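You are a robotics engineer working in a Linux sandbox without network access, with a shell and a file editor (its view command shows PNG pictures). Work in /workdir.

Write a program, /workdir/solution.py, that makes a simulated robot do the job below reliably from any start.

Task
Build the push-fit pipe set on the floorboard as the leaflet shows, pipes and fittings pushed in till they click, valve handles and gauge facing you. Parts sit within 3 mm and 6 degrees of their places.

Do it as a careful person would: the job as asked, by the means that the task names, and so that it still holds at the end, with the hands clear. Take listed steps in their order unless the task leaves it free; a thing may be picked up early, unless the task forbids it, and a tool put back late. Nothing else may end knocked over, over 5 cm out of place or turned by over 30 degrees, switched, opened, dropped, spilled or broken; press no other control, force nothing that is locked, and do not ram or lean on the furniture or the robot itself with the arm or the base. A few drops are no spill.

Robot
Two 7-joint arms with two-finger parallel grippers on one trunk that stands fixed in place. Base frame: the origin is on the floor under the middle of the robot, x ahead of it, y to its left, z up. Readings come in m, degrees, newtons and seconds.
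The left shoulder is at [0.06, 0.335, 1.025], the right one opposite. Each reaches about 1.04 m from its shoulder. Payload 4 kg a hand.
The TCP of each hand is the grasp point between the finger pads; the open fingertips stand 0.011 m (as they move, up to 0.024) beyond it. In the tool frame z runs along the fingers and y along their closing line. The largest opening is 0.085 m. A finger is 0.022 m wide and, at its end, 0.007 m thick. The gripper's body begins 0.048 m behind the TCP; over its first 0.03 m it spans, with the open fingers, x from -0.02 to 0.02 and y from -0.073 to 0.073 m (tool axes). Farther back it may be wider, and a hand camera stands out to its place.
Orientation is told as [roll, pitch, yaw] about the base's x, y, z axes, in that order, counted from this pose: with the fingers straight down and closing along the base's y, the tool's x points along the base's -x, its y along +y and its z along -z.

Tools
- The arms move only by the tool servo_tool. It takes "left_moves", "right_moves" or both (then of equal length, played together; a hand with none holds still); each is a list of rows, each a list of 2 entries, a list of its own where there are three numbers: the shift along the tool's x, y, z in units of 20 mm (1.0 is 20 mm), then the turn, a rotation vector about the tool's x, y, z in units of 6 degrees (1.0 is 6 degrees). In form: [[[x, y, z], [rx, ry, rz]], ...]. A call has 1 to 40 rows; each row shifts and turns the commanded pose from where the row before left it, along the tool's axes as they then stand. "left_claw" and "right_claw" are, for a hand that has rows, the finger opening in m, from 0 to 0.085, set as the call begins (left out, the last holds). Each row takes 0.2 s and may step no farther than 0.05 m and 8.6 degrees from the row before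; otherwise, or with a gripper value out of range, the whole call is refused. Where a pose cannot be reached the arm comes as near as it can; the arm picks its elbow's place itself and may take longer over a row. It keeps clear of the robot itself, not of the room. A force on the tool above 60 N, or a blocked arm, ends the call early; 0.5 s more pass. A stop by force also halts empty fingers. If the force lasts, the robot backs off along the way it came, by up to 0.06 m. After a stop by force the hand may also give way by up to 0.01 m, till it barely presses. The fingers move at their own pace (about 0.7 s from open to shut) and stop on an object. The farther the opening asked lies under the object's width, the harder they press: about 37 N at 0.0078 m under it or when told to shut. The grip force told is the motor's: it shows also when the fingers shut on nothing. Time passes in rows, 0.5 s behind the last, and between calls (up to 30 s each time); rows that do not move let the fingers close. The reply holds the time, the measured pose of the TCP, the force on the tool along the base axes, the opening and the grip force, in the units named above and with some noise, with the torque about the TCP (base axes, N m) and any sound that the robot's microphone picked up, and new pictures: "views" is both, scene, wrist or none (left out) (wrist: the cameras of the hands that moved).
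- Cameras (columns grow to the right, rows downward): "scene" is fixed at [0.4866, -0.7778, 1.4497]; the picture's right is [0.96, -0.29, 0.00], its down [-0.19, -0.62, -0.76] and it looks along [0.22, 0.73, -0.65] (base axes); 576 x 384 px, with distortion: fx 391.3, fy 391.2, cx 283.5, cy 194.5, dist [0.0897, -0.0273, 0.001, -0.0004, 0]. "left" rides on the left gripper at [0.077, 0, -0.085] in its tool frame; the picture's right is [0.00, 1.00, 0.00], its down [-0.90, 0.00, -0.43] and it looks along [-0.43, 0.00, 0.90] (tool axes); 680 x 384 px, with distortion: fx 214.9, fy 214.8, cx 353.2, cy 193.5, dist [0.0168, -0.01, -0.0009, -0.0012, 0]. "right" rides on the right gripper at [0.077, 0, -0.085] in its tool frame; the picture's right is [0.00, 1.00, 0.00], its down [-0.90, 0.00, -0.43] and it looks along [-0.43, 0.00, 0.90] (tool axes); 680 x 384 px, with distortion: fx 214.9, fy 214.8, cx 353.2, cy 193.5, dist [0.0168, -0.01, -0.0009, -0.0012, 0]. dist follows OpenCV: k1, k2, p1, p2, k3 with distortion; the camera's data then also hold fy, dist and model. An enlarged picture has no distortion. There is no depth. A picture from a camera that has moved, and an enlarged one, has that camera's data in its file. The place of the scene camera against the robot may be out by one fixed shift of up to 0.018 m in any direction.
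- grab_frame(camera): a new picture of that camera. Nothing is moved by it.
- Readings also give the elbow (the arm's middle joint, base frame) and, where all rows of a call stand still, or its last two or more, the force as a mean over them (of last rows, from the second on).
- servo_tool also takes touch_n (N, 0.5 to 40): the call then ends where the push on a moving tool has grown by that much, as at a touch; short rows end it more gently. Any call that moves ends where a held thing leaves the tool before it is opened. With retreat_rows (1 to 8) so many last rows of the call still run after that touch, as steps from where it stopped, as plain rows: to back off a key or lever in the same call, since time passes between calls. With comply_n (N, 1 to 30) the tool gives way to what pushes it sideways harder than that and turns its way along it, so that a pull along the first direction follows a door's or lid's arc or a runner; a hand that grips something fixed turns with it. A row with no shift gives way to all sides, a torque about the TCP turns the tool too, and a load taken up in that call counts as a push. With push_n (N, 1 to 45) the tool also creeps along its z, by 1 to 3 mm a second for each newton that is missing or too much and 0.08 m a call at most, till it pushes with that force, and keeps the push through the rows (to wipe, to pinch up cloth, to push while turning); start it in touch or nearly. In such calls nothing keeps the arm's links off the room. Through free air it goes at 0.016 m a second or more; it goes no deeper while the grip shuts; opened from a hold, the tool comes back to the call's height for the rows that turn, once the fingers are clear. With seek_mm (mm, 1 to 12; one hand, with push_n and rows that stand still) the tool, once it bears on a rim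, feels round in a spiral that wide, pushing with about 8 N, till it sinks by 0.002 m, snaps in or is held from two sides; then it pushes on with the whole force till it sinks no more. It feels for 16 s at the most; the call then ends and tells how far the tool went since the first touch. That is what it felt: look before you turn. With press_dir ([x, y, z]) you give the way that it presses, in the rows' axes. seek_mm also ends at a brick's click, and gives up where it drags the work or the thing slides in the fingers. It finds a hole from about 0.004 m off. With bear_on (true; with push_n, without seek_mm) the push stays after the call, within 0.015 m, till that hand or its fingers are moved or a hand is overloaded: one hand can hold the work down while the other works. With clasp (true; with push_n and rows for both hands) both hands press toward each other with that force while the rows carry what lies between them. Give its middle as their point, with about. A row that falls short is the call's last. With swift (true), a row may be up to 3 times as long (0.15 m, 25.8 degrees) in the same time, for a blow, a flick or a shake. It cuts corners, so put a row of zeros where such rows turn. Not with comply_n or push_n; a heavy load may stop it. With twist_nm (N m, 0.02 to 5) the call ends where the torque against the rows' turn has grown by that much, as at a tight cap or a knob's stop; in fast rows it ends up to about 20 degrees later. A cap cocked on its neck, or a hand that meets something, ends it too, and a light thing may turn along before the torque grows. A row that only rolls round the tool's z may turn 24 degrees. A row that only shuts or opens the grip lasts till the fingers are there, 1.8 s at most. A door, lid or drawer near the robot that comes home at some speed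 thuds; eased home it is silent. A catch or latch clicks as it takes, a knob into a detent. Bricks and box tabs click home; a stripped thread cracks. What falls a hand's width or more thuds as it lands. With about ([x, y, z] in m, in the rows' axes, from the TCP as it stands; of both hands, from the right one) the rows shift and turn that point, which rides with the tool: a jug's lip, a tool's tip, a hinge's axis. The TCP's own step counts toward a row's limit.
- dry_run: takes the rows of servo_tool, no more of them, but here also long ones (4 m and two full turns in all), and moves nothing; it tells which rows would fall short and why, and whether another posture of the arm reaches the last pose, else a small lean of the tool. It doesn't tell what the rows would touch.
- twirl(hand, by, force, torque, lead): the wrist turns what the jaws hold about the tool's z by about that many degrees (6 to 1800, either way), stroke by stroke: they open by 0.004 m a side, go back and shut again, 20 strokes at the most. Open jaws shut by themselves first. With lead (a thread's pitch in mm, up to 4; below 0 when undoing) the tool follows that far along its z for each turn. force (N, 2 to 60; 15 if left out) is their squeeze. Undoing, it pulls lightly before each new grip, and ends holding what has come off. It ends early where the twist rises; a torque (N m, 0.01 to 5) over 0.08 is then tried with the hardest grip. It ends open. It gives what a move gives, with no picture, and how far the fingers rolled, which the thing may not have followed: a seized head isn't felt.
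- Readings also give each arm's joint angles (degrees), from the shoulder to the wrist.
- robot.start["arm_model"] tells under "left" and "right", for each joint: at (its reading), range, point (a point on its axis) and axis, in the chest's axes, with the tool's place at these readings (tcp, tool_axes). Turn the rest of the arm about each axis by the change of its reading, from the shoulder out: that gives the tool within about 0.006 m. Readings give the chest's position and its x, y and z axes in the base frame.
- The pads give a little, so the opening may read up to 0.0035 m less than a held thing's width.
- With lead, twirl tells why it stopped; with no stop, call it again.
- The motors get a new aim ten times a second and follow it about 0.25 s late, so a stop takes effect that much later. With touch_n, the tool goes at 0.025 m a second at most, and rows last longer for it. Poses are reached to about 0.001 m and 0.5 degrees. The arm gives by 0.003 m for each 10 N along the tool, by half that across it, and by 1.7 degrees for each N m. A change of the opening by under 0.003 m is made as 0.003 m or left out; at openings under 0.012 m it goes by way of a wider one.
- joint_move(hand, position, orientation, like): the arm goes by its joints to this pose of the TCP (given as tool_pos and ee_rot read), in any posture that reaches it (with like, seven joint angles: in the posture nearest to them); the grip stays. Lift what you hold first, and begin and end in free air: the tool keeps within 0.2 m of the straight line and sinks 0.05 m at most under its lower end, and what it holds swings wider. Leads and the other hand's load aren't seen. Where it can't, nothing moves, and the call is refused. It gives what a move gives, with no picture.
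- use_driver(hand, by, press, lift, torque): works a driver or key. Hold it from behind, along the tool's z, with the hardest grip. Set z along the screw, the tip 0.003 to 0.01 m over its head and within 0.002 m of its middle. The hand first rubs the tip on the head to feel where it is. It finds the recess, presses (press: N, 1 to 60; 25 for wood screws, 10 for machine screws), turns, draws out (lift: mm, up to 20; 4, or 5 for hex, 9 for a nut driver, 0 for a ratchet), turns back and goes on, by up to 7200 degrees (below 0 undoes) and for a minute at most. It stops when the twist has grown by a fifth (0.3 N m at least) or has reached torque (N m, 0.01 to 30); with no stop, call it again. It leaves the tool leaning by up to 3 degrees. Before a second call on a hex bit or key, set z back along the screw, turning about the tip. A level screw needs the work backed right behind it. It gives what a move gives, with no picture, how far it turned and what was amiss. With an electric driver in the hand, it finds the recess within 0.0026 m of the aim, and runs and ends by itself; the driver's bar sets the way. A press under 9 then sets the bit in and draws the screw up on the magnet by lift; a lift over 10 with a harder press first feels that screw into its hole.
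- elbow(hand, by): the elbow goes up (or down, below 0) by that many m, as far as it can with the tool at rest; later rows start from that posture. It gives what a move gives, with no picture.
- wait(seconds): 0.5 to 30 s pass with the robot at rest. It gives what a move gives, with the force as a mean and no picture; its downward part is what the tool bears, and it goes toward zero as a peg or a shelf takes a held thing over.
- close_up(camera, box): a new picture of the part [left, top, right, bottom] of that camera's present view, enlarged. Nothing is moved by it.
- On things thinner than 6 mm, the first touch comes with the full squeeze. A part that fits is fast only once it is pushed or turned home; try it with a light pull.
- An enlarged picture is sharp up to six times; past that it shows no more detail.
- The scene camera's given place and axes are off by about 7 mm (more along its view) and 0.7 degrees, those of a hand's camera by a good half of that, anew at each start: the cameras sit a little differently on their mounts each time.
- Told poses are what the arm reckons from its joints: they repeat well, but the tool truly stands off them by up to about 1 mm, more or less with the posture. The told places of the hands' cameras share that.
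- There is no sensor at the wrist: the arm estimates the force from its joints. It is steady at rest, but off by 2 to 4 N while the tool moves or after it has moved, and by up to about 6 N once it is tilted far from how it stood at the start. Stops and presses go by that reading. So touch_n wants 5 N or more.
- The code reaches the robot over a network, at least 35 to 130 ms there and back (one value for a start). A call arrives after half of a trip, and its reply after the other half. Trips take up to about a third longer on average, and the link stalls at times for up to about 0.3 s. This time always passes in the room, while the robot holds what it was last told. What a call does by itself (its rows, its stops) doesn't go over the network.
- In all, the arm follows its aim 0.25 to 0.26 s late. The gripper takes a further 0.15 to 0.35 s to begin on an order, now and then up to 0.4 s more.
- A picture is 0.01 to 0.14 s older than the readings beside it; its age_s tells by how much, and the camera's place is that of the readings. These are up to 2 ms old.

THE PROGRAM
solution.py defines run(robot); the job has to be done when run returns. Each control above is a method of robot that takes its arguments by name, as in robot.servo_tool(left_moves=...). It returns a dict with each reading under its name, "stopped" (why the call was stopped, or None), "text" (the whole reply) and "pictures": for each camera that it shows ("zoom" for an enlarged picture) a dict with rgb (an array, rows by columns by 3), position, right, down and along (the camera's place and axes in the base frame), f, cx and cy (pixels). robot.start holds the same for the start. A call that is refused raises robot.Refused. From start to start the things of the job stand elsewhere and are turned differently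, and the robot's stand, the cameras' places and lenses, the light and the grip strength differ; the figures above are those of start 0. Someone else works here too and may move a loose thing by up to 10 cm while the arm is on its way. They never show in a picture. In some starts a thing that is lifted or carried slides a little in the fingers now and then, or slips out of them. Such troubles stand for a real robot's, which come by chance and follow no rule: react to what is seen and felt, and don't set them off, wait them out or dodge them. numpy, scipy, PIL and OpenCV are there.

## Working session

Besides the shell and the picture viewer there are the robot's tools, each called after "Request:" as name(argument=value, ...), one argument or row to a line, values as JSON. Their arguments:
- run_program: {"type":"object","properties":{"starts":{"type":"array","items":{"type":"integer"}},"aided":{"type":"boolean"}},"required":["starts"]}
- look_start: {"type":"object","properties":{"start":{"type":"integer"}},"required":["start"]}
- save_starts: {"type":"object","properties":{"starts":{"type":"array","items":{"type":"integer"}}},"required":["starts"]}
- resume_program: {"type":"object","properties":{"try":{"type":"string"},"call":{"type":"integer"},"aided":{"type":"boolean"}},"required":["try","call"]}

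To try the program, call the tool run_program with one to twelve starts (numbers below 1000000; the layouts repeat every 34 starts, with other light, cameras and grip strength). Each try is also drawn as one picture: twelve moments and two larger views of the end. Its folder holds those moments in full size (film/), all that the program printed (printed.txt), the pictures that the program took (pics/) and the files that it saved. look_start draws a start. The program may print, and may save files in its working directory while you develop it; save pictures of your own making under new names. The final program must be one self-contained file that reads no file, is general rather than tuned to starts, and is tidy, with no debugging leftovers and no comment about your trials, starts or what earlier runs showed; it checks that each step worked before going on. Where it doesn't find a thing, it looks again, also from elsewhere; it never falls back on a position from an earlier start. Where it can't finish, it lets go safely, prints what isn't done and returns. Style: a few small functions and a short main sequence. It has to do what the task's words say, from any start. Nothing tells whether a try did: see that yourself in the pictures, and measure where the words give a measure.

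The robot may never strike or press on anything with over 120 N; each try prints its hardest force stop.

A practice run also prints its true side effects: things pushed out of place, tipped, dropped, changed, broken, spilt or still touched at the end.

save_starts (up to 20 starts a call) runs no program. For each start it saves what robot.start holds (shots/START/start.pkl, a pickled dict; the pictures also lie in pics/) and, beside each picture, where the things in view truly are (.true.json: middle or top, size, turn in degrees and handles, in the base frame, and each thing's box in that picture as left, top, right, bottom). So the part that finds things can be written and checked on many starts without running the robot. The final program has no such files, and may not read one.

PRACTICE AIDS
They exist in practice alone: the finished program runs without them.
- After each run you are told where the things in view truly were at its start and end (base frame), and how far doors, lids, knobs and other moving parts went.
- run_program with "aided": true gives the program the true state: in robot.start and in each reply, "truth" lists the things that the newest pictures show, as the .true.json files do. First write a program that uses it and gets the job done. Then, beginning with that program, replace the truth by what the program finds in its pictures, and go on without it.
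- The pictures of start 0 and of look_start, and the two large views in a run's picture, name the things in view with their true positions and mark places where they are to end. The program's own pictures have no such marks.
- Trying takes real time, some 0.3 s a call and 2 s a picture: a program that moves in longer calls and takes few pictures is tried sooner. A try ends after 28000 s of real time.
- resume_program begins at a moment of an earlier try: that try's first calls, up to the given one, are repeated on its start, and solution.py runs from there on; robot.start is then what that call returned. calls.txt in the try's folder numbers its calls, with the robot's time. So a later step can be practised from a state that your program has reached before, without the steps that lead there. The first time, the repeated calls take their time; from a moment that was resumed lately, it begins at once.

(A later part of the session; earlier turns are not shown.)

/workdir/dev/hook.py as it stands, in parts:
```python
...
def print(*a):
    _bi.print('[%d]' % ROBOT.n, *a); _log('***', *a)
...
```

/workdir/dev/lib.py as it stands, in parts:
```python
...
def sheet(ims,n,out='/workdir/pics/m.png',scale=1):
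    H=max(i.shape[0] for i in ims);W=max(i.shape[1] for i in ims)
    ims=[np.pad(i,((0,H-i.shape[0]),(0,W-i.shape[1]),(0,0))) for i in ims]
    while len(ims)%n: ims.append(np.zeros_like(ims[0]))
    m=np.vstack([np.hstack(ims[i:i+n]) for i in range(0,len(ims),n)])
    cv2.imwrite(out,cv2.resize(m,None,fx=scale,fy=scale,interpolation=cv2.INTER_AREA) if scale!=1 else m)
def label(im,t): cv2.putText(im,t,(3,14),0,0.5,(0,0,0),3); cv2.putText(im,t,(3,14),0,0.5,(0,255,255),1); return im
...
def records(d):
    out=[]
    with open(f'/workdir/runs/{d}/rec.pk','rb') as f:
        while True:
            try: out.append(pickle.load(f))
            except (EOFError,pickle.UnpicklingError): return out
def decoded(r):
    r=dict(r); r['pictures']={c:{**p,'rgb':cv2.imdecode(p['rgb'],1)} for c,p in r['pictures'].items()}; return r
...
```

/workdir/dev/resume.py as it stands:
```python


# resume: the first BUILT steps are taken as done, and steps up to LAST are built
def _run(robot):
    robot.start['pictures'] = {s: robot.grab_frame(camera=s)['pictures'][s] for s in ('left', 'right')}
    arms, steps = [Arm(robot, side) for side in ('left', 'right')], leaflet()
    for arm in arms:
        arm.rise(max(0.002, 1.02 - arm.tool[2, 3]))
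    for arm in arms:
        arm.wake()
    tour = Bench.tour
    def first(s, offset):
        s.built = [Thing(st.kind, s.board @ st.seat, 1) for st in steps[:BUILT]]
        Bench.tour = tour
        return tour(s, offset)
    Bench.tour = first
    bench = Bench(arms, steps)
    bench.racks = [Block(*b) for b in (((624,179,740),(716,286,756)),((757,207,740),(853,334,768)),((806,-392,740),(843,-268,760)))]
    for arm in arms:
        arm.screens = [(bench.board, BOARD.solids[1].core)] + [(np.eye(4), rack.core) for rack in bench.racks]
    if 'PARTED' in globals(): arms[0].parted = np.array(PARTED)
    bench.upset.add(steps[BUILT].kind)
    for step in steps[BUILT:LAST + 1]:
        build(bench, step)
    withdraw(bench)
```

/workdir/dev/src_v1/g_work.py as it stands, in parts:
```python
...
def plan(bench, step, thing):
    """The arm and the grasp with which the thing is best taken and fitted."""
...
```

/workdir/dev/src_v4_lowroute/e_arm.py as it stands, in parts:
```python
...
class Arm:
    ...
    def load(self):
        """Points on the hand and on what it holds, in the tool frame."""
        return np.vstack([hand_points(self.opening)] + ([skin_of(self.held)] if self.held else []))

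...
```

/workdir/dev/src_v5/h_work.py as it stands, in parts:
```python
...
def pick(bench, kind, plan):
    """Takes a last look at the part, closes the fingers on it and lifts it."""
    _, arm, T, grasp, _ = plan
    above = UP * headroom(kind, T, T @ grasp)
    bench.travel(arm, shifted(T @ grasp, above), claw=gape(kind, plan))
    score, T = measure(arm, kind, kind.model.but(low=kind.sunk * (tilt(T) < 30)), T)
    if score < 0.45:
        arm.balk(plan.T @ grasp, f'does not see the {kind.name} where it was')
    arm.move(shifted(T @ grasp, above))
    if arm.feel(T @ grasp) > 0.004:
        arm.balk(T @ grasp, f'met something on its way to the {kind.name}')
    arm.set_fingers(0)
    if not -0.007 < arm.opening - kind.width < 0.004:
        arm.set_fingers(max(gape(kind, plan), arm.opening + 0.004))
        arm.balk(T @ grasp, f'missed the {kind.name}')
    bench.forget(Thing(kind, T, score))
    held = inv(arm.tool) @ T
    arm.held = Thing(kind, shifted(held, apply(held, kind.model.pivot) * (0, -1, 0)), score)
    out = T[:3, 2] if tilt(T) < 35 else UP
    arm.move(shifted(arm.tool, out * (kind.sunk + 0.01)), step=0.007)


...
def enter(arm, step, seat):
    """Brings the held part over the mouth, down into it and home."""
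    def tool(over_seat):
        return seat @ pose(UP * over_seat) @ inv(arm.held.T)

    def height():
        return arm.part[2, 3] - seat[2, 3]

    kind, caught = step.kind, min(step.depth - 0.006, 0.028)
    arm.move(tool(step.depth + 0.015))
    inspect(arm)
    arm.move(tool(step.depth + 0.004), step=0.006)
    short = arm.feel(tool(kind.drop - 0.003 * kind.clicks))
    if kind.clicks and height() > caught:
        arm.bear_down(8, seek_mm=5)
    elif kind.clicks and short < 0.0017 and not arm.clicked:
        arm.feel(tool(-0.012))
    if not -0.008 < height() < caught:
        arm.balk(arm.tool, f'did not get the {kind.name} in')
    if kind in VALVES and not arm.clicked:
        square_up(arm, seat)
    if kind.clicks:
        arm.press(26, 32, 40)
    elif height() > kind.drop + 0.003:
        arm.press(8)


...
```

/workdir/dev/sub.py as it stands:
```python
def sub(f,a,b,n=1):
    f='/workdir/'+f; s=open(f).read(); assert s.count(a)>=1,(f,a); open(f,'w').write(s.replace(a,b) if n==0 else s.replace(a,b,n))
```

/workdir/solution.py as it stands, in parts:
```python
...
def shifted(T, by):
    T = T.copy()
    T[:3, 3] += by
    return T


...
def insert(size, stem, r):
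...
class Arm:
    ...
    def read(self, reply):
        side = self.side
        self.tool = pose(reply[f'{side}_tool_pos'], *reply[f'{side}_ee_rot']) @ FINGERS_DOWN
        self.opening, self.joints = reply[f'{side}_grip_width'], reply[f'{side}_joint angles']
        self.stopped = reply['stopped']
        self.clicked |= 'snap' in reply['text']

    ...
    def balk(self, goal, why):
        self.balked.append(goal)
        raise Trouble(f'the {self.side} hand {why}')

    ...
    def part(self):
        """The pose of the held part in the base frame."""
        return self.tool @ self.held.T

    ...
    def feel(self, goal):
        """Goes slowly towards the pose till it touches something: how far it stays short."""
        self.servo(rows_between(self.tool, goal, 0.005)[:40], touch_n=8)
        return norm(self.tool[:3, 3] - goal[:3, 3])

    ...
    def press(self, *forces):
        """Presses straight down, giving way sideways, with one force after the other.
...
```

```bash
cd /workdir && cat dev/falls.py | head -50
```

```text
"""where dropped parts end"""
exec(open('/workdir/dev/lib.py').read())
import re,os
NAMES={'thin collar': 'thin pipe collar', 'wide collar': 'wide pipe collar', 'thin insert': 'thin pipe insert', 'wide insert': 'wide pipe insert', 'stop end': 'push-fit stop end','red valve': 'red service valve', 'blue valve': 'blue service valve', 'gauge loop': 'copper test loop'}
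out=ld('/workdir/dev/falls.pk') if os.path.exists('/workdir/dev/falls.pk') else {}
for f in sorted(glob.glob('/workdir/runs/*/printed.txt')):
    d=f.split('/')[-2]
    if d in out: continue
    ev=re.findall(r'\[(\d+)\] (?:the (.*) slipped out|forced drop of the (.*))',open(f).read()); out[d]=[]
    if not ev or not os.path.exists(f'/workdir/runs/{d}/rec.pk'): continue
    R=records(d)
    for n,a,b in ev:
        n=int(n); name=a or b; tn=NAMES.get(name,name); name_,k,r=R[n]; side='left' if 'left_moves' in k else 'right'
        m=n-1 if a else n-2
        while side+'_tool_pos' not in R[m][2]: m-=1
        get=lambda i:[t for t in R[i][2].get('truth') or [] if t['name']==tn]
        before=get(m); p0=np.array(R[m][2][side+'_tool_pos']); p1=np.array(r[side+'_tool_pos'])
        others=sorted(before,key=lambda t:norm(t['centre']-p0))[1:]
        end=None
        for i in range(n+1,min(n+9,len(R))):
            c=[t for t in get(i) if not any(norm(np.array(t['centre'])-o['centre'])<0.004 for o in others)]
            if c: end=min(c,key=lambda t:norm(t['centre']-p1))
        out[d].append(dict(n=n,name=name,real=bool(a),p0=p0,p1=p1,end=end,stopped=r['stopped'],rows=len(k[side+'_moves']),dt=r['clock']-R[m][2]['clock']))
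pickle.dump(out,open('/workdir/dev/falls.pk','wb'))
E=[dict(e,d=d) for d in out for e in out[d]]
if __name__=='__main__':
    for e in E:
        if e['real']: print(e['d'],e['n'],'%-14s'%e['name'],np.round(e['p0']*1000),np.round(e['p1']*1000),'rows',e['rows'],'dt %.1f'%e['dt'],e['end'] and (np.round(np.array(e['end']['centre'])*1000),e['end'].get('tilt')),str(e['stopped'])[:30])
    for k in ('pipe','collar','insert','stop','valve','loop'):
        D=[(norm((e['end']['centre']-e['p1'])[:2]),e['end']['centre'][2]) for e in E if k in e['name'] and e['end']]
        print(k,len(D),np.round(np.percentile([d[0] for d in D],[25,50,75,90,100])*1000),'floor',sum(d[1]<0.5 for d in D))
```

```bash
cd /workdir && export OMP_NUM_THREADS=1; timeout 550 python dev/falls.py | cut -c1-170; python - <<'EOF'
import pickle,numpy as np
np.set_printoptions(suppress=True)
out=pickle.load(open('/workdir/dev/falls.pk','rb'))
print('--- lost or on the floor')
for d in out:
    for e in out[d]:
        if not e['end'] or e['end']['centre'][2]<0.5: print(d,e['name'],'real' if e['real'] else 'forced',np.round(e['p0']*1000),np.round(e['p1']*1000),e['end'] and np.round(np.array(e['end']['centre'])*1000))
EOF
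```

```text
020_start0 176 wide collar    [563. 299. 772.] [562. 299. 879.] rows 10 dt 1.8 (array([569., 300., 745.]), 0) stopped in row 6 (left hand): 
021_start16 395 gauge loop     [ 820. -330.  838.] [ 820. -330.  863.] rows 6 dt 1.8 None stopped in row 6 (right hand):
021_start2 133 thin collar    [695. 352. 922.] [681. 256. 923.] rows 10 dt 1.0 (array([693., 381., 745.]), 180) stopped in row 4 (left hand): 
022_start35 328 stop end       [ 741. -460.  779.] [ 742. -460.  944.] rows 7 dt 1.6 (array([ 733., -466.,  754.]), 90) stopped in row 6 (right hand):
022_start35 395 gauge loop     [ 819. -330.  862.] [ 820. -330.  940.] rows 5 dt 1.3 None stopped in row 5 (right hand):
023_start41 243 wide insert    [694. 196. 812.] [694. 197. 939.] rows 9 dt 2.4 (array([831.,  65., 750.]), 84) stopped in row 9 (left hand): 
024_start35 112 thin blue pipe [769. 314. 856.] [768. 313. 954.] rows 8 dt 1.6 (array([692., 313., 748.]), 90) stopped in row 6 (left hand): 
024_start35 365 thin insert    [633. 266. 810.] [634. 266. 941.] rows 9 dt 2.0 (array([680., 343., 746.]), 85) stopped in row 8 (left hand): 
024_start36 158 wide collar    [ 570. -237.  774.] [ 570. -238.  833.] rows 10 dt 1.1 (array([ 577., -234.,  745.]), 0) stopped in row 4 (right hand):
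024_start36 305 thin insert    [635. 266. 942.] [ 651. -125.  940.] rows 14 dt 3.0 (array([ 628., -106.,  746.]), 85) stopped in row 12 (left hand):
024_start40 61 thin red pipe  [770. 224. 952.] [671. 104. 954.] rows 8 dt 1.9 (array([649., 219., 764.]), 90) stopped in row 6 (left hand): 
024_start40 248 thin collar    [ 603. -238.  776.] [ 603. -238.  919.] rows 8 dt 2.2 (array([ 609., -239.,  745.]), 0) stopped in row 8 (right hand):
028_start47 59 thin red pipe  [718. 330. 768.] [718. 330. 796.] rows 7 dt 1.4 (array([728., 293., 748.]), 90) stopped in row 5 (left hand): 
028_start47 466 thin insert    [632. 389. 804.] [632. 389. 917.] rows 8 dt 1.9 (array([633., 390., 746.]), 85) stopped in row 8 (left hand): 
030_start52 133 thin collar    [704. 338. 776.] [704. 338. 881.] rows 9 dt 1.8 (array([706., 335., 745.]), 0) stopped in row 6 (left hand): 
030_start53 178 wide collar    [ 606. -147.  918.] [648.  -9. 919.] rows 7 dt 1.5 (array([636., -52., 745.]), 0) stopped in row 5 (right hand):
030_start53 317 wide insert    [696. 198. 939.] [674.  90. 941.] rows 8 dt 1.3 (array([333., 257.,  14.]), 180) stopped in row 4 (left hand): 
030_start53 794 blue valve     [ 731. -241.  825.] [ 732. -240.  838.] rows 4 dt 2.1 (array([ 738., -238.,  776.]), 0) stopped in row 4 (right hand):
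031_start68 137 thin blue pipe [ 703. -147.  969.] [604. 400. 970.] rows 20 dt 4.0 (array([  6., 392.,   8.]), 90) stopped in row 17 (left hand):
031_start73 44 thin red pipe  [772. 225. 952.] [693. 132. 953.] rows 8 dt 1.2 (array([766., 175., 748.]), 90) stopped in row 5 (left hand): 
031_start73 461 red valve      [ 765. -332.  821.] [ 764. -331.  898.] rows 10 dt 1.4 (array([ 726., -293.,  764.]), 90) stopped in row 5 (right hand):
031_start75 43 thin red pipe  [771. 224. 857.] [771. 224. 952.] rows 7 dt 1.6 (array([733., 223., 772.]), 101) stopped in row 6 (left hand): 
031_start75 238 thin collar    [ 733. -243.  777.] [ 733. -242.  852.] rows 9 dt 1.5 (array([ 733., -239.,  745.]), 0) stopped in row 5 (right hand):
031_start75 431 blue valve     [ 810. -170.  818.] [ 809. -170.  930.] rows 10 dt 1.8 (array([913., -96., 755.]), 90) stopped in row 7 (right hand):
031_start75 478 blue valve     [ 589.  387. 1015.] [ 638.   48. 1014.] rows 16 dt 3.0 (array([428., -25.,  15.]), 90) stopped in row 11 (left hand):
031_start76 88 wide blue pipe [831. 225. 879.] [831. 225. 964.] rows 8 dt 1.3 (array([781., 236., 779.]), 90) stopped in row 5 (left hand): 
031_start76 476 gauge loop     [ 819. -329.  862.] [ 819. -329.  932.] rows 11 dt 1.4 None stopped in row 4 (right hand):
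031_start76 532 gauge loop     [ 550. -331.  784.] [ 552. -330. 1011.] rows 15 dt 3.3 None stopped in row 13 (left hand):
031_start76 549 gauge loop     [ 565. -342.  786.] [ 566. -342.  868.] rows 15 dt 1.7 None stopped in row 5 (left hand): 
035_start105 979 gauge loop     [ 820. -330.  839.] [ 821. -330.  863.] rows 6 dt 1.6 None stopped in row 6 (right hand):
035_start105 994 gauge loop     [ 744. -332.  793.] [ 653. -329.  790.] rows 9 dt 2.0 None stopped in row 7 (right hand):
036_start110 338 stop end       [ 617. -464.  916.] [ 657. -155.  915.] rows 12 dt 2.6 (array([ 677., -295.,  754.]), 90) stopped in row 10 (right hand)
036_start113 326 stop end       [ 720. -467.  779.] [ 719. -467.  849.] rows 9 dt 1.2 (array([ 722., -517.,  755.]), 180) stopped in row 4 (right hand):
037_start116 798 gauge loop     [ 641. -510.  762.] [ 642. -511.  786.] rows 6 dt 1.8 None stopped in row 6 (right hand):
pipe 49 [  5.  52.  83. 121. 598.] floor 3
collar 49 [  5.   8.  35.  74. 196.] floor 0
insert 53 [  8.  27.  60. 116. 380.] floor 2
stop 34 [ 11.  50.  69. 125. 273.] floor 0
valve 36 [ 48.  63.  80. 128. 490.] floor 3
--- lost or on the floor
021_start16 gauge loop real [ 820. -330.  838.] [ 820. -330.  863.] None
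022_start35 gauge loop real [ 819. -330.  862.] [ 820. -330.  940.] None
024_start38 gauge loop forced [ 820. -329.  862.] [ 820. -330.  882.] None
024_start39 gauge loop forced [ 820. -330.  838.] [ 820. -329.  861.] None
028_start42 wide insert forced [694. 197. 812.] [694. 198. 941.] [417. 123.  10.]
028_start42 gauge loop forced [ 820. -330.  838.] [ 821. -330.  862.] None
028_start45 gauge loop forced [ 820. -331.  863.] [ 819. -332. 1039.] None
030_start48 gauge loop forced [ 820. -329.  862.] [ 820. -328.  999.] None
030_start51 gauge loop forced [ 819. -330.  862.] [ 820. -330.  959.] None
030_start53 wide insert real [696. 198. 939.] [674.  90. 941.] [333. 257.  14.]
030_start53 gauge loop forced [ 821. -329.  863.] [ 822. -329.  901.] None
031_start68 thin blue pipe real [ 703. -147.  969.] [604. 400. 970.] [  6. 392.   8.]
031_start75 blue valve real [ 589.  387. 1015.] [ 638.   48. 1014.] [428. -25.  15.]
031_start76 gauge loop real [ 819. -329.  862.] [ 819. -329.  932.] None
031_start76 gauge loop real [ 550. -331.  784.] [ 552. -330. 1011.] None
031_start76 gauge loop real [ 565. -342.  786.] [ 566. -342.  868.] None
035_start102 blue valve forced [ 702. -216.  836.] [642. -77. 983.] [ 176. -130.   61.]
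035_start104 gauge loop forced [ 821. -330.  861.] [612. -62. 915.] None
035_start105 gauge loop real [ 820. -330.  839.] [ 821. -330.  863.] None
035_start105 gauge loop real [ 744. -332.  793.] [ 653. -329.  790.] None
035_start84 thin blue pipe forced [769. 316. 856.] [ 656. -148.  894.] [ 405. -352.    8.]
035_start86 wide red pipe forced [832. 316. 880.] [624. 155. 896.] [ 748. -201.   11.]
035_start87 red valve forced [ 701. -344.  820.] [657.  14. 969.] [170. -35.  63.]
037_start116 gauge loop forced [ 820. -331.  863.] [ 820. -331. 1000.] None
037_start116 gauge loop real [ 641. -510.  762.] [ 642. -511.  786.] None
037_start117 gauge loop forced [ 820. -330.  861.] [ 820. -330.  882.] None
037_start118 gauge loop forced [ 819. -330.  862.] [ 819. -330.  882.] None
037_start121 gauge loop forced [ 823. -331.  839.] [ 823. -332.  863.] NoneTraceback (most recent call last):
  File "/workdir/dev/falls.py", line 31, in <module>
    print(k,len(D),np.round(np.percentile([d[0] for d in D],[25,50,75,90,100])*1000),'floor',sum(d[1]<0.5 for d in D))
                            ~~~~~~~~~~~~~^^^^^^^^^^^^^^^^^^^^^^^^^^^^^^^^^^^^^
    return _quantile_unchecked(
        a, q, axis, out, overwrite_input, method, keepdims, weights)
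    return _ureduce(a,
                    func=_quantile_ureduce_func,
    ...<5 lines>...
                    overwrite_input=overwrite_input,
                    method=method)
    r = func(a, **kwargs)
    result = _quantile(arr,
                       quantiles=q,
    ...<2 lines>...
                       out=out,
                       weights=wgt)
    slices_having_nans = np.isnan(arr[-1, ...])
                                  ~~~^^^^^^^^^
IndexError: index -1 is out of bounds for axis 0 with size 0
```

```bash
cd /workdir && awk '$1>=112 && $1<=140' runs/031_start68/log.txt | cut -c1-170; echo; awk '$1>=428 && $1<=482' runs/031_start75/log.txt | cut -c1-170; sed -n '/^def build/,/^def withdraw/p' dev/src_v3b/h_work.py
```

```text
 112    inspect  0.86 d[-3.1 -0.2  1.4] r[-0.3  7.   0. ]
 113    aim      0.59 d[0.8 0.6 0.3] r[-0.   0.   0.1]
 115    inspect  0.86 d[ 0. -0. -0.] r[-0.1 -0.  -0. ]
 117    feel short 38.6 touch F[-1.6 -0.8  0.8] foot[ 706.2 -148.5  798.6]
 117 *** the left hand did not get the thin blue pipe in
 121    inspect  0.83 d[-0.6  0.   0. ] r[-0.1  0.2 -0. ]
 122    aim      0.59 d[1.5 0.4 0.3] r[-0.   0.   0.1]
 124    inspect  0.85 d[-0.  -0.   0.1] r[-0.  0. -0.]
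 126    feel short 38.5 touch F[-1.3 -1.   0.8] foot[ 705.7 -148.6  798.4]
 126 *** the left hand did not get the thin blue pipe in
 130    inspect  0.84 d[ 0. -0. -0.] r[ 0. -0. -0.]
 131    aim      0.59 d[1.7 0.3 0.1] r[-0.   0.   0.1]
 133    inspect  0.84 d[-0. -0.  0.] r[-0.  0.  0.]
 135    feel short 38.5 touch F[-1.2 -0.2  1.9] foot[ 706.3 -147.7  798.3]
 135 *** the left hand did not get the thin blue pipe in
 135    set down at [599. 450. 740.] tilt 0 l42 y0 r-1
 137 *** the thin blue pipe slipped out of the fingers

 428    feel short 1.5  F[0.8 1.2 2.2] 
 429    fingers 34.8
 431 *** the blue valve slipped out of the fingers
 439    examine  0.00 blue valve seed [ 612. -143.  746.] at [ 652. -152.  715.] tilt 4 TRUE off [-261.  -56.  -40.] tilt 90 yaw -143 (6s)
 443    examine  0.78 blue valve seed [883. -86. 753.] at [ 909. -101.  758.] tilt 90 TRUE off [-4. -5.  3.] tilt 90 yaw -143 (6s)
 443 blue valve at [ 909. -101.  758.] score 0.78 tilt 90: left RESCUE cost 113.3 l60 y-53 r-0
 448    pick     0.70 d[ 0.2 -0.2  1. ] r[-0.  0.  1.]
 450    feel short 0.5  F[-1.7  2.4 -2.4] 
 451    fingers 34.4
 452    set down at [593. 389. 741.] tilt 0 l-30 y60 r0
 454 *** the left hand does not reach [0.6 0.4 1.1]
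 454    set down at [593. 389. 741.] tilt 0 l-30 y90 r0
 457    inspect  0.75 d[-0.   0.1 -0.1] r[-0.5  0.1 -1.2]
 459    feel short 3.5  F[-0.5  2.4  4.1] foot[594.7 388.3 740.4]
 460    fingers 48.4
 470    examine  0.79 blue valve seed [597. 389. 774.] at [594. 389. 776.] tilt 0 TRUE off [ 6.  2. -0.] tilt 0 yaw -67 (6s)
 470 blue valve at [594. 389. 776.] score 0.79 tilt 0: left direct cost 1.5 l35 y23 r-0
 472    pick     0.83 d[-0.2  0.1  0.3] r[-0.   0.   0.2]
 474    feel short 0.7  F[-0.6  0.5 -4.1] 
 475    fingers 34.8
 478 *** the blue valve slipped out of the fingers
def build(bench, step):
    """Does one step of the leaflet, and tries again where something goes wrong."""
    tries, misses = 0, 0
    for arm in bench.arms:
        arm.balked = []
    for attempt in range(15):
        arm = next((arm for arm in bench.arms if arm.held), None)
        if attempt:
            bench.upset.add(step.kind)
        with tolerated():
            if not arm:
                thing = next(bench.search(step.kind, apply(bench.board, step.seat[:3, 3])), None)
                if not thing:
                    break
                plan = plan_for(bench, step, thing, reluctance=25 - 10 * misses)
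                if plan.aim == 'sweep':
                    misses = min(misses, 1) - 1
                    sweep(bench, thing, plan)
                    continue
                arm, tries, misses = plan.arm, 3 * (plan.aim == 'fit'), misses + 1
                pick(bench, step.kind, plan)
                misses = 0
            elif arm.wound_up:
                bench.park(arm)
            tries -= 1
            if tries >= 0:
                place(bench, arm, step)
                return
            set_down(bench, arm)
    raise Trouble(f'the {step.kind.name} could not be fitted')


def withdraw(bench):
```

```bash
cd /workdir && python - <<'EOF'
import sys; sys.path.insert(0,'dev')
from sub import sub
sub('src/h_work.py', "    if arm.feel(T @ grasp) > 0.004:\n", "    if arm.feel(T @ grasp) > (0.004 if plan.aim == 'fit' else 0.007):\n")
EOF
cat src/*.py > solution.py; awk 'length>100{print FILENAME": "FNR}' solution.py; wc -l solution.py; python - <<'EOF'
import ast,re,collections
s=open('/workdir/solution.py').read(); t=ast.parse(s)
names=collections.Counter(n.id for n in ast.walk(t) if isinstance(n,ast.Name) and isinstance(n.ctx,ast.Load))
attrs=collections.Counter(n.attr for n in ast.walk(t) if isinstance(n,ast.Attribute) and isinstance(n.ctx,ast.Load))
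for n in ast.walk(t):
    if isinstance(n,(ast.FunctionDef,ast.ClassDef)) and not names[n.name] and not attrs[n.name] and not n.name.startswith('__'): print('unused def',n.name)
    if isinstance(n,(ast.Import,ast.ImportFrom)):
        for a in n.names:
            if not names[a.asname or a.name]: print('unused import',a.name)
    if isinstance(n,ast.Attribute) and isinstance(n.ctx,ast.Store) and not attrs[n.attr]: print('unused attr',n.attr)
    if isinstance(n,ast.Name) and isinstance(n.ctx,ast.Store) and not names[n.id] and not attrs[n.id] and n.id!='_': print('unused name',n.id)
    if isinstance(n,ast.FunctionDef):
        loads={m.id for m in ast.walk(n) if isinstance(m,ast.Name) and isinstance(m.ctx,ast.Load)}
        for m in ast.walk(n):
            if isinstance(m,ast.Name) and isinstance(m.ctx,ast.Store) and m.id not in loads and m.id!='_': print('unused local',n.name,m.id)
        for a in n.args.args:
            if a.arg not in loads and a.arg!='self': print('unused arg',n.name,a.arg)
        L=n.end_lineno-n.lineno+1
        if L>28: print('long',n.name,L)
print('blank runs', len(re.findall(r'\n{4,}',s)))
print(re.findall(r'#[^\n]*',s))
EOF
```

```text
1521 solution.py
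long examine 29
long build 30
unused def run
unused arg edges eye
blank runs 0
['# ---------------------------------------------------------------- poses', '# ---------------------------------------------------------------- models', '# ---------------------------------------------------------------- the hand', "# the hand's lean at which its camera looks straight down", '# ---------------------------------------------------------------- the parts and the leaflet', '# ---------------------------------------------------------------- seeing', '# ---------------------------------------------------------------- finding parts', '# ---------------------------------------------------------------- an arm', '# ---------------------------------------------------------------- the bench', "# the camera's height over the bench when it looks for parts", "# how far the bench is free behind the board's middle", '# ---------------------------------------------------------------- choosing a grasp', '# how far the fingers go when they push a part along', '# ---------------------------------------------------------------- handling a part', '# ---------------------------------------------------------------- fitting a part', '# ---------------------------------------------------------------- the job']
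```

```bash
cd /workdir && sed -n '720,726p' runs/037_start116/calls.txt | cut -c1-160; (cat src/*.py dev/hook.py dev/resume.py; echo "BUILT, LAST, PARTED = 16, 16, (0.69, -0.51, 0.75)") > solution.py
```

```text
720 1349.0 s servo_tool
721 1350.4 s servo_tool
722 1352.0 s servo_tool
723 1353.3 s servo_tool
724 1355.5 s servo_tool
725 1355.6 s close_up
726 1357.4 s servo_tool
```

Request:
resume_program(
  try="037_start116",
  call=723,
  aided=true,
)

```text
start 116: the program ran to its end; ended at 1504 s after 85 calls; force stops 0; side effects: none; picture: runs/038_start116/film.png
truly, at the start (base frame, m): thin pipe collar middle [0.763, 0.376, 0.745], turned -97.0 degrees; thin pipe insert middle [0.642, 0.267, 0.762], turned -90.0 degrees; wide pipe collar middle [0.582, -0.217, 0.745], turned -81.0 degrees; wide pipe insert middle [0.698, 0.197, 0.762], turned -90.0 degrees; wide pipe collar middle [0.627, 0.399, 0.745], turned -79.0 degrees; wide pipe insert middle [0.698, 0.267, 0.762], turned -90.0 degrees; thin pipe collar middle [0.565, -0.367, 0.745], turned -124.0 degrees; thin pipe insert middle [0.642, 0.197, 0.762], turned -90.0 degrees; thin red pipe middle [0.775, 0.225, 0.79], turned -90.0 degrees; push-fit stop end middle [0.696, -0.472, 0.755], turned -117.0 degrees; wide red pipe middle [0.835, 0.315, 0.802], turned -90.0 degrees; red service valve middle [0.699, -0.351, 0.776], turned -73.0 degrees; wide blue pipe middle [0.835, 0.225, 0.802], turned -90.0 degrees; blue service valve middle [0.801, -0.153, 0.776], turned -117.0 degrees; thin blue pipe middle [0.775, 0.315, 0.79], turned -90.0 degrees; push-fit stop end middle [0.627, -0.416, 0.755], turned -63.0 degrees
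truly, at the end (base frame, m): thin pipe collar middle [0.705, -0.148, 0.803], turned -45.0 degrees; wide pipe collar middle [0.705, 0.013, 0.803], turned -50.0 degrees; wide pipe collar middle [0.705, -0.073, 0.803], turned -81.0 degrees; thin pipe collar middle [0.705, 0.088, 0.803], turned -135.0 degrees; thin red pipe middle [0.705, 0.088, 0.808], turned -93.0 degrees; push-fit stop end middle [0.705, -0.148, 0.85], turned -126.0 degrees; wide red pipe middle [0.705, 0.013, 0.82], turned -90.0 degrees; red service valve middle [0.698, 0.013, 0.891], turned -93.0 degrees; wide blue pipe middle [0.705, -0.073, 0.82], turned -84.0 degrees; blue service valve middle [0.698, -0.073, 0.891], turned -90.0 degrees; thin blue pipe middle [0.705, -0.148, 0.808], turned -90.0 degrees; push-fit stop end middle [0.705, 0.088, 0.85], turned 8.0 degrees; copper test loop middle [0.705, -0.031, 0.961], turned -90.0 degrees
[85] cpu 35 s
```

```bash
cd /workdir && cut -c1-150 runs/038_start116/log.txt; cat > dev/miss1.py <<'EOF'


# the first aim for the loop is off by 40 mm, so that it misses the valves altogether
_aim, _once = aim, [1]
def aim(bench, arm, step, seat):
    T = _aim(bench, arm, step, seat)
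    return shifted(T, (-0.04 * bool(_once and _once.pop()), 0, 0))
EOF
(cat src/*.py dev/hook.py dev/resume.py dev/miss1.py; echo "BUILT, LAST = 16, 16") > solution.py; grep -n "gauge loop at" runs/036_start106/log.txt; awk '$1>=378 && $1<=395' runs/036_start106/log.txt | cut -c1-120
```

```text
   9 mount 0.99 d[ 1.3 -1.3 10.5] r[-0.3  0.2 -0.1]
  14 mount 0.99 d[-1.7  4.3 -3.4] r[ 0.   0.1 -0.2]
  44    examine  0.73 gauge loop seed [ 714. -546.  746.] at [ 686. -510.  753.] tilt 92  (8s)
  44 gauge loop at [ 686. -510.  753.] score 0.73 tilt 92: right RESCUE cost 24.4 l62 y0 r1
  46    pick     0.83 d[ 0.2 -0.2  0.5] r[-0.  -0.  -0.6]
  48    feel short 0.4  F[ 2.2 -1.2 -1.2] 
  49    fingers 42.9
  50    set down at [ 684. -510.  741.] tilt 0 l-30 y90 r0
  53    follow   0.87 d[-0. -0. -0.] r[ 0.1 -0.7 -0.2]
  55    feel short 4.4 touch F[ 0.1 -0.2  0.2] foot[ 684.1 -510.4  741.5]
  56    fingers 55.9
  65    examine  0.89 gauge loop seed [ 654. -510.  753.] at [ 684. -510.  795.] tilt 0  (8s)
  65 gauge loop at [ 684. -510.  795.] score 0.89 tilt 0: right direct cost 4.3 l35 y-90 r-0
  67    pick     0.91 d[-0.4 -0.3  1.1] r[ 0.  -0.  -0.2]
  69    feel short 0.5  F[-0.3 -0.2 -0.4] 
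  70    fingers 42.9
  74    follow   0.85 d[-0.2  0.   0.7] r[-0.   0.4 -0.1]
  75    aim      0.77 d[-0.2  0.3 -0.1] r[-0.  -0.   0.1]
  77    follow   0.86 d[ 0.  -0.   0.1] r[-0.   0.  -0.1]
  79    feel short 5.2 touch F[ 1.7 -0.2 -0.1] foot[705.2 -30.  908.2]
  81    press clicks 1 F[4.1 0.6 1.1] foot[706.6 -29.8 906.3] 
  82    fingers 56.6
  84    settle   0.88 d[ 0.  -0.3  0.3] r[ 0. -0.  0.]
  85 *** cpu 35 s
194: 392 gauge loop at [ 824. -330.  800.] score 0.85 tilt 0: right direct cost 0.4 l35 y0 r0
 379    follow   0.74 d[0.2 0.  0.3] r[0.  0.4 2. ]
 380    aim      0.99 d[-0.1 -2.2  0.1] r[-0. -0.  0.]
 382    follow   0.75 d[-0.1  0.  -0.1] r[-0.  -0.1 -0.1]
 384    feel short 4.1  F[0.  0.4 5.7] foot[705.1 -73.4 856.1]
 385    follow   0.75 d[ 0.1 -0.   0.1] r[0.  0.1 0.1]
 387    press clicks 1 F[4.3 1.2 2.2] foot[705.3 -73.4 855.1] 
 388    fingers 48.5
 390    settle   0.80 d[-0.2 -0.1 -0. ] r[ 0.   0.  -1.3]
 392 gauge loop at [ 824. -330.  800.] score 0.85 tilt 0: right direct cost 0.4 l35 y0 r0
 394    pick     0.89 d[-0.1  0.2  0.7] r[-0.   0.  -0.2]
```

Request:
resume_program(
  try="036_start106",
  call=389,
  aided=true,
)

```text
start 106: the program ran to its end; ended at 906 s after 125 calls; force stops 0; side effects: none; picture: runs/039_start106/film.png
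truly, at the start (base frame, m): thin pipe collar middle [0.704, 0.325, 0.745], turned -110.0 degrees; thin pipe insert middle [0.642, 0.267, 0.762], turned -90.0 degrees; wide pipe collar middle [0.631, -0.196, 0.745], turned -72.0 degrees; wide pipe insert middle [0.698, 0.197, 0.762], turned -90.0 degrees; wide pipe collar middle [0.617, 0.331, 0.745], turned -102.0 degrees; wide pipe insert middle [0.698, 0.267, 0.762], turned -90.0 degrees; thin pipe collar middle [0.626, -0.373, 0.745], turned -84.0 degrees; thin pipe insert middle [0.642, 0.197, 0.762], turned -90.0 degrees; thin red pipe middle [0.775, 0.225, 0.79], turned -90.0 degrees; push-fit stop end middle [0.551, -0.437, 0.755], turned -97.0 degrees; wide red pipe middle [0.835, 0.315, 0.802], turned -90.0 degrees; red service valve middle [0.699, -0.318, 0.776], turned -77.0 degrees; wide blue pipe middle [0.835, 0.225, 0.802], turned -90.0 degrees; blue service valve middle [0.737, -0.255, 0.776], turned -79.0 degrees; thin blue pipe middle [0.775, 0.315, 0.79], turned -90.0 degrees; push-fit stop end middle [0.703, -0.448, 0.755], turned -109.0 degrees
truly, at the end (base frame, m): thin pipe collar middle [0.705, 0.087, 0.803], turned -171.0 degrees; wide pipe collar middle [0.705, 0.013, 0.803], turned -73.0 degrees; wide pipe collar middle [0.705, -0.073, 0.803], turned -72.0 degrees; thin pipe collar middle [0.705, -0.148, 0.803], turned -69.0 degrees; thin red pipe middle [0.705, 0.088, 0.808], turned -90.0 degrees; push-fit stop end middle [0.705, -0.148, 0.85], turned -98.0 degrees; wide red pipe middle [0.705, 0.013, 0.82], turned -90.0 degrees; red service valve middle [0.698, 0.013, 0.891], turned -89.0 degrees; wide blue pipe middle [0.705, -0.073, 0.82], turned -105.0 degrees; blue service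 valve middle [0.698, -0.073, 0.891], turned -92.0 degrees; thin blue pipe middle [0.705, -0.148, 0.808], turned -90.0 degrees; push-fit stop end middle [0.705, 0.088, 0.85], turned -108.0 degrees; copper test loop middle [0.705, -0.031, 0.961], turned -90.0 degrees
[68] the gauge loop is not home
[125] cpu 56 s
```

```bash
cd /workdir && cut -c1-150 runs/039_start106/log.txt
```

```text
   9 mount 1.00 d[-1.7  3.5  2.1] r[0.2 0.  0. ]
  14 mount 0.98 d[-1.5 -6.8 11.7] r[-0.2  0.4  0.2]
  42    examine  0.85 gauge loop seed [ 824. -331.  800.] at [ 824. -330.  800.] tilt 0  (8s)
  42 gauge loop at [ 824. -330.  800.] score 0.85 tilt 0: right direct cost 0.4 l35 y0 r0
  44    pick     0.86 d[0.3 0.2 0.5] r[0.  0.  0.1]
  46    feel short 1.1  F[ 0.3 -0.7  0.5] 
  47    fingers 42.8
  51    follow   0.83 d[-0.1 -0.   1.1] r[0.  0.3 0. ]
  52    aim      0.77 d[-0.1 -1.1 -0.1] r[-0.  -0.   0.1]
  54    follow   0.86 d[0.  0.1 0.4] r[ 0.1 -0.   0. ]
  56    feel short 8.9 touch F[ 2.2 -0.1 -0.2] foot[665.1 -30.5 911.1]
  60    press clicks 0 F[ 1.5  0.8 -1.3] foot[668.8 -33.3 892.7] 
  61    fingers 56.4
  63    settle   0.31 d[-6.1  0.1  0.4] r[0. 0. 0.]
  65    settle   0.17 d[4.5 2.9 0.1] r[-0.   0.   0.1]
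  67    settle   0.32 d[6.4 4.9 0.2] r[ 0.  -0.  -0.4]
  68 *** the gauge loop is not home
  76    examine  0.75 gauge loop seed [ 698. -317.  745.] at [ 684. -261.  752.] tilt 91  (8s)
  76 gauge loop at [ 684. -261.  752.] score 0.75 tilt 91: right RESCUE cost 27.2 l61 y-24 r0
  79    pick     0.82 d[ 0.3 -1.3 -0.4] r[-0.   0.  -0.1]
  81    feel short 0.5  F[ 2.   0.9 -0.2] 
  82    fingers 42.8
  83    set down at [ 684. -329.  740.] tilt 0 l-30 y-90 r-0
  87    follow   0.84 d[ 0.2 -0.1  0.1] r[ 0.1  0.3 -0.4]
  89    feel short 4.4 touch F[ 2.1 -1.2  1. ] foot[ 684.7 -329.6  740.7]
  90    fingers 56.0
  93    unwind [-14.  16.  -2.  90.  -7.  49.  16.]
 101    examine  0.49 gauge loop seed [ 650. -329.  752.] at [ 684. -331.  790.] tilt 2  (7s)
 105    examine  0.71 gauge loop seed [ 734. -334.  752.] at [ 682. -330.  796.] tilt 2  (8s)
 105 gauge loop at [ 682. -330.  796.] score 0.71 tilt 2: right direct cost 3.7 l35 y90 r-2
 107    pick     0.87 d[-0.3 -0.2 -0.1] r[-0.  -0.   0.3]
 109    feel short 0.9  F[ 3.  -1.7  0.3] 
 110    fingers 42.8
 114    follow   0.86 d[0.2 0.  0.6] r[-1.5  0.  -0. ]
 115    aim      0.77 d[ 0.4 -1.2  0.1] r[-0.  -0.   0.1]
 117    follow   0.85 d[0.  0.1 0.6] r[-0.3  0.1 -0.1]
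 119    feel short 6.1  F[ 0.6 -1.1  5.9] foot[705.5 -30.6 908.5]
 121    press clicks 1 F[4.1 0.4 0.6] foot[709.  -30.4 906.7] 
 122    fingers 56.4
 124    settle   0.82 d[-0.5 -0.1  0.7] r[ 0.  -0.   0.1]
 125 *** cpu 56 s
```

```bash
cd /workdir && grep -B3 -A3 "press clicks 0" runs/0[23]*/log.txt | grep -E "press clicks 0|settle|feel" | cut -c6-150 | head -60
```

```text
024_start35/log.txt- 543    feel short 2.8 touch F[-1.5  0.1  3. ] foot[705.   13.9 855.4]
024_start35/log.txt: 550    press clicks 0 F[2.9 3.4 3.5] foot[704.7  12.8 840.4] 
024_start35/log.txt- 553    settle   0.64 d[-1.5 -0.6  0.5] r[-0.  -0.   0.3]
024_start35/log.txt- 555    feel short 9.8 touch F[-1.6  0.2  1.9] 
024_start35/log.txt: 559    press clicks 0 F[0.  2.4 3.5]  
024_start35/log.txt- 561    settle   0.64 d[ 0.6 -0.4 -1.3] r[0.  0.  0.9]
024_start35/log.txt- 563    feel short 11.7 touch F[-0.9  1.2  4.6] 
024_start35/log.txt: 567    press clicks 0 F[-1.4  1.   4.2]  
024_start35/log.txt- 569    settle   0.59 d[-0.6 -0.9 -1.6] r[ 0.  -0.   0.8]
024_start35/log.txt- 571    feel short 11.8 touch F[0.3 2.7 0.3] 
024_start35/log.txt: 575    press clicks 0 F[1.9 2.8 4. ]  
033_start81/log.txt- 137    feel short 53.5 touch F[-2.8 -1.   0.2] foot[709.2  84.9 852.9]
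033_start81/log.txt: 140    press clicks 0 F[-2.4 -0.2  1.2] foot[706.3  86.8 846. ] 
033_start81/log.txt- 143    settle   0.76 d[-3.4  0.7 -0.5] r[ 0.  0. -0.]
033_start81/log.txt- 159    feel short 77.7 touch F[-2.4 -0.8  1.9] foot[709.    8.8 877.1]
033_start81/log.txt: 162    press clicks 0 F[-1.1 -5.3  0. ] foot[705.1  11.2 864.9] 
033_start81/log.txt- 165    settle   0.64 d[-3.1  1.8 -0.1] r[-0.  0. -0.]
033_start81/log.txt- 183    feel short 73.7 touch F[ 0.6 -4.2  1.1] foot[700.2 -70.9 873. ]
033_start81/log.txt: 186    press clicks 0 F[ 1.2 -3.4  1.2] foot[701.4 -71.7 868.5] 
033_start81/log.txt- 189    settle   0.26 d[-1.5  0.1  1.3] r[-0. -0. -0.]
033_start81/log.txt- 191    settle   0.15 d[ 1.2 -0.1  0.7] r[ 0.  0. -0.]
033_start82/log.txt- 135    feel short 53.8 touch F[ 0.4 -0.2  0.6] foot[709.8  86.4 851.7]
033_start82/log.txt: 138    press clicks 0 F[-0.3  0.2 -0.6] foot[705.8  87.8 844.2] 
033_start82/log.txt- 141    settle   0.80 d[-3.7  0.1  0.4] r[-0.  0.  0.]
033_start82/log.txt- 158    feel short 77.4 touch F[ 0.   0.3 -1.6] foot[707.7  10.7 875.1]
033_start82/log.txt: 161    press clicks 0 F[1.  0.3 1.5] foot[705.7  12.4 867.9] 
033_start82/log.txt- 164    settle   0.09 d[0.1 0.4 0.1] r[-0.  0. -0.]
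033_start82/log.txt- 166    settle   0.15 d[ 4.3 -3.6 -0.1] r[ 0. -0.  0.]
035_start105/log.txt-1035    feel short 1.1  F[2.1 0.8 1. ] foot[704.6 -30.  902.4]
035_start105/log.txt:1039    press clicks 0 F[4.2 1.1 1.7] foot[697.4 -31.8 844.1] 
035_start105/log.txt-1042    settle   0.33 d[-1.3 -1.   1. ] r[-0.  -0.  -0.5]
035_start105/log.txt-1044    settle   0.28 d[ 3.3 -0.7 -0.1] r[0.  0.  0.4]
036_start110/log.txt- 278    feel short 8.0 touch F[-1.4 -0.3  4.1] foot[704.9 -73.2 865.3]
036_start110/log.txt: 280    press clicks 0 F[ 0.  -0.6  1.5] foot[705.1 -73.1 868.5] 
036_start110/log.txt- 283    settle   1.00 d[0.1 0.2 0.3] r[0. 0. 0.]
039_start106/log.txt-  56    feel short 8.9 touch F[ 2.2 -0.1 -0.2] foot[665.1 -30.5 911.1]
039_start106/log.txt:  60    press clicks 0 F[ 1.5  0.8 -1.3] foot[668.8 -33.3 892.7] 
039_start106/log.txt-  63    settle   0.31 d[-6.1  0.1  0.4] r[0. 0. 0.]
039_start106/log.txt-  65    settle   0.17 d[4.5 2.9 0.1] r[-0.   0.   0.1]
```

```bash
cd /workdir && awk '$1>=262 && $1<=284' runs/036_start110/log.txt | cut -c1-150; python - <<'EOF'
exec(open('/workdir/dev/lib.py').read())
R=records('036_start110')
for i in (272,276,278,280,283,300):
    print(i,R[i][0],[(t['centre'],t.get('tilt')) for t in R[i][2].get('truth') or [] if t['name']=='wide pipe insert'])
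ims=[]
for i in range(268,284):
    if R[i][0]=='close_up': ims.append(label(decoded(R[i][2])['pictures']['zoom']['rgb'][:384,:680,::-1].copy(),str(i)))
sheet(ims,2,scale=0.8)
EOF
```

```text
 262    settle   0.94 d[0.6 0.8 0.2] r[ 0.  0. -0.]
 264 wide insert at [698. 267. 762.] score 1.00 tilt 0: left direct cost 0.8 l35 y0 r-0
 266    pick     0.99 d[-0.7 -0.2  0. ] r[ 0.  0. -0.]
 268    feel short 0.8  F[-0.6 -0.2  3.3] 
 269    fingers 21.1
 273    follow   0.86 d[ 0.  0. -0.] r[ 0.   0.4 -0. ]
 274    aim      0.91 d[-1.   0.1 -0.1] r[-0.  0. -0.]
 276    follow   0.82 d[ 0.  -0.   0.2] r[ 0.   0.2 -0. ]
 278    feel short 8.0 touch F[-1.4 -0.3  4.1] foot[704.9 -73.2 865.3]
 280    press clicks 0 F[ 0.  -0.6  1.5] foot[705.1 -73.1 868.5] 
 281    fingers 34.3
 283    settle   1.00 d[0.1 0.2 0.3] r[0. 0. 0.]
272 servo_tool [([0.705, 0.013, 0.864], 0), ([0.66, -0.073, 0.911], 0)]
276 close_up [([0.705, 0.013, 0.864], 0), ([0.705, -0.073, 0.906], 0)]
278 servo_tool [([0.705, 0.013, 0.864], 0), ([0.703, -0.073, 0.881], 12)]
280 servo_tool [([0.705, 0.013, 0.864], 0), ([0.703, -0.073, 0.884], 12)]
283 close_up [([0.705, 0.013, 0.864], 0), ([0.705, -0.073, 0.864], 0)]
300 servo_tool [([0.705, 0.013, 0.864], 0), ([0.705, -0.073, 0.864], 0)]
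```

View /workdir/pics/m.png

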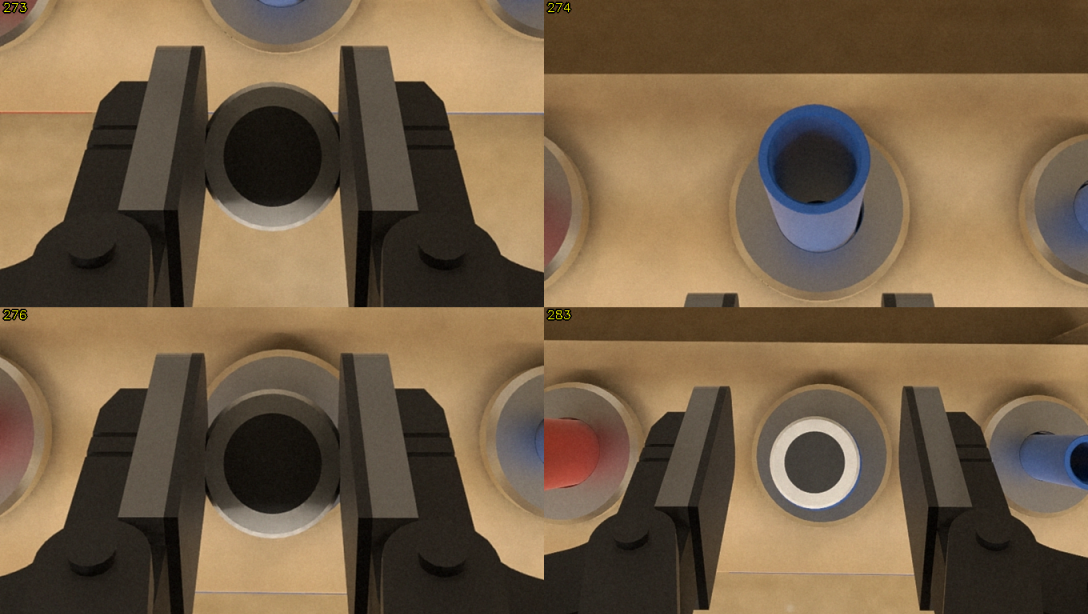

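```bash
cd /workdir && python - <<'EOF'
import sys; sys.path.insert(0,'dev')
from sub import sub
sub('src/h_work.py', """        return arm.part[2, 3] - seat[2, 3]

""", """        return arm.part[2, 3] - seat[2, 3]

    def check():
        if not -0.008 < height() < caught:
            arm.balk(arm.tool, f'did not get the {kind.name} in')

""")
sub('src/h_work.py', """        arm.feel(tool(-0.012))
    if not -0.008 < height() < caught:
        arm.balk(arm.tool, f'did not get the {kind.name} in')
""", """        arm.feel(tool(-0.012))
    check()
""")
sub('src/h_work.py', """        arm.press(26, 32, 40)
    elif""", """        arm.press(26, 32, 40)
        check()
    elif""")
sub('dev/miss1.py', "_aim, _once = aim, [1]", "_aim, _once = aim, [-0.052, -0.04]")
sub('dev/miss1.py', "-0.04 * bool(_once and _once.pop())", "_once.pop() if _once else 0")
EOF
sed -n '/^def enter/,/^def press_on/p' src/h_work.py; (cat src/*.py dev/hook.py dev/resume.py dev/miss1.py; echo "BUILT, LAST = 16, 16") > solution.py
```

```text
def enter(arm, step, seat):
    """Brings the held part over the mouth, down into it and home."""
    def tool(over_seat):
        return seat @ pose(UP * over_seat) @ inv(arm.held.T)

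    def height():
        return arm.part[2, 3] - seat[2, 3]

    def check():
        if not -0.008 < height() < caught:
            arm.balk(arm.tool, f'did not get the {kind.name} in')

    kind, caught = step.kind, min(step.depth - 0.006, 0.028)
    arm.move(tool(step.depth + 0.015))
    inspect(arm)
    arm.move(tool(step.depth + 0.004), step=0.006)
    short = arm.feel(tool(kind.drop - 0.003 * kind.clicks))
    if kind.clicks and height() > caught:
        arm.bear_down(8, seek_mm=5)
    elif kind.clicks and short < 0.0017 and not arm.clicked:
        arm.feel(tool(-0.012))
    check()
    if kind in VALVES and not arm.clicked:
        square_up(arm, seat)
    if kind.clicks:
        arm.press(26, 32, 40)
        check()
    elif height() > kind.drop + 0.003:
        arm.press(8)


def press_on(bench, arm, kind, T):
```

Request:
resume_program(
  try="036_start106",
  call=389,
  aided=true,
)

```text
start 106: the program crashed; ended at 1187 s after 229 calls; force stops 0; side effects: none; picture: runs/040_start106/film.png
truly, at the start (base frame, m): thin pipe collar middle [0.704, 0.325, 0.745], turned -110.0 degrees; thin pipe insert middle [0.642, 0.267, 0.762], turned -90.0 degrees; wide pipe collar middle [0.631, -0.196, 0.745], turned -72.0 degrees; wide pipe insert middle [0.698, 0.197, 0.762], turned -90.0 degrees; wide pipe collar middle [0.617, 0.331, 0.745], turned -102.0 degrees; wide pipe insert middle [0.698, 0.267, 0.762], turned -90.0 degrees; thin pipe collar middle [0.626, -0.373, 0.745], turned -84.0 degrees; thin pipe insert middle [0.642, 0.197, 0.762], turned -90.0 degrees; thin red pipe middle [0.775, 0.225, 0.79], turned -90.0 degrees; push-fit stop end middle [0.551, -0.437, 0.755], turned -97.0 degrees; wide red pipe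 middle [0.835, 0.315, 0.802], turned -90.0 degrees; red service valve middle [0.699, -0.318, 0.776], turned -77.0 degrees; wide blue pipe middle [0.835, 0.225, 0.802], turned -90.0 degrees; blue service valve middle [0.737, -0.255, 0.776], turned -79.0 degrees; thin blue pipe middle [0.775, 0.315, 0.79], turned -90.0 degrees; push-fit stop end middle [0.703, -0.448, 0.755], turned -109.0 degrees
truly, at the end (base frame, m): thin pipe collar middle [0.705, 0.087, 0.803], turned -171.0 degrees; wide pipe collar middle [0.705, 0.013, 0.803], turned -73.0 degrees; wide pipe collar middle [0.705, -0.073, 0.803], turned -72.0 degrees; thin pipe collar middle [0.705, -0.148, 0.803], turned -69.0 degrees; thin red pipe middle [0.705, 0.088, 0.808], turned -90.0 degrees; push-fit stop end middle [0.705, -0.148, 0.85], turned -98.0 degrees; wide red pipe middle [0.705, 0.013, 0.82], turned -90.0 degrees; red service valve middle [0.698, 0.013, 0.891], turned -89.0 degrees; wide blue pipe middle [0.705, -0.073, 0.82], turned -105.0 degrees; blue service valve middle [0.698, -0.073, 0.891], turned -92.0 degrees; thin blue pipe middle [0.705, -0.148, 0.808], turned -90.0 degrees; push-fit stop end middle [0.705, 0.088, 0.85], turned -108.0 degrees; copper test loop middle [0.907, -0.026, 0.752], turned -94.0 degrees
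[60] the right hand did not get the gauge loop in
[69] the right hand did not get the gauge loop in
[80] the gauge loop slipped out of the fingers
[82] the right hand does not reach [ 0.75 -0.03  1.05]
[229] cpu 215 s
Traceback (most recent call last):
  File "solution.py", line 1599, in run
    try: _run(ROBOT)
         ~~~~^^^^^^^
  File "solution.py", line 1624, in _run
    build(bench, step)
    ~~~~~^^^^^^^^^^^^^
  File "solution.py", line 1501, in build
    raise Trouble(f'the {step.kind.name} could not be fitted')
<run_path>.Trouble: the gauge loop could not be fitted
```

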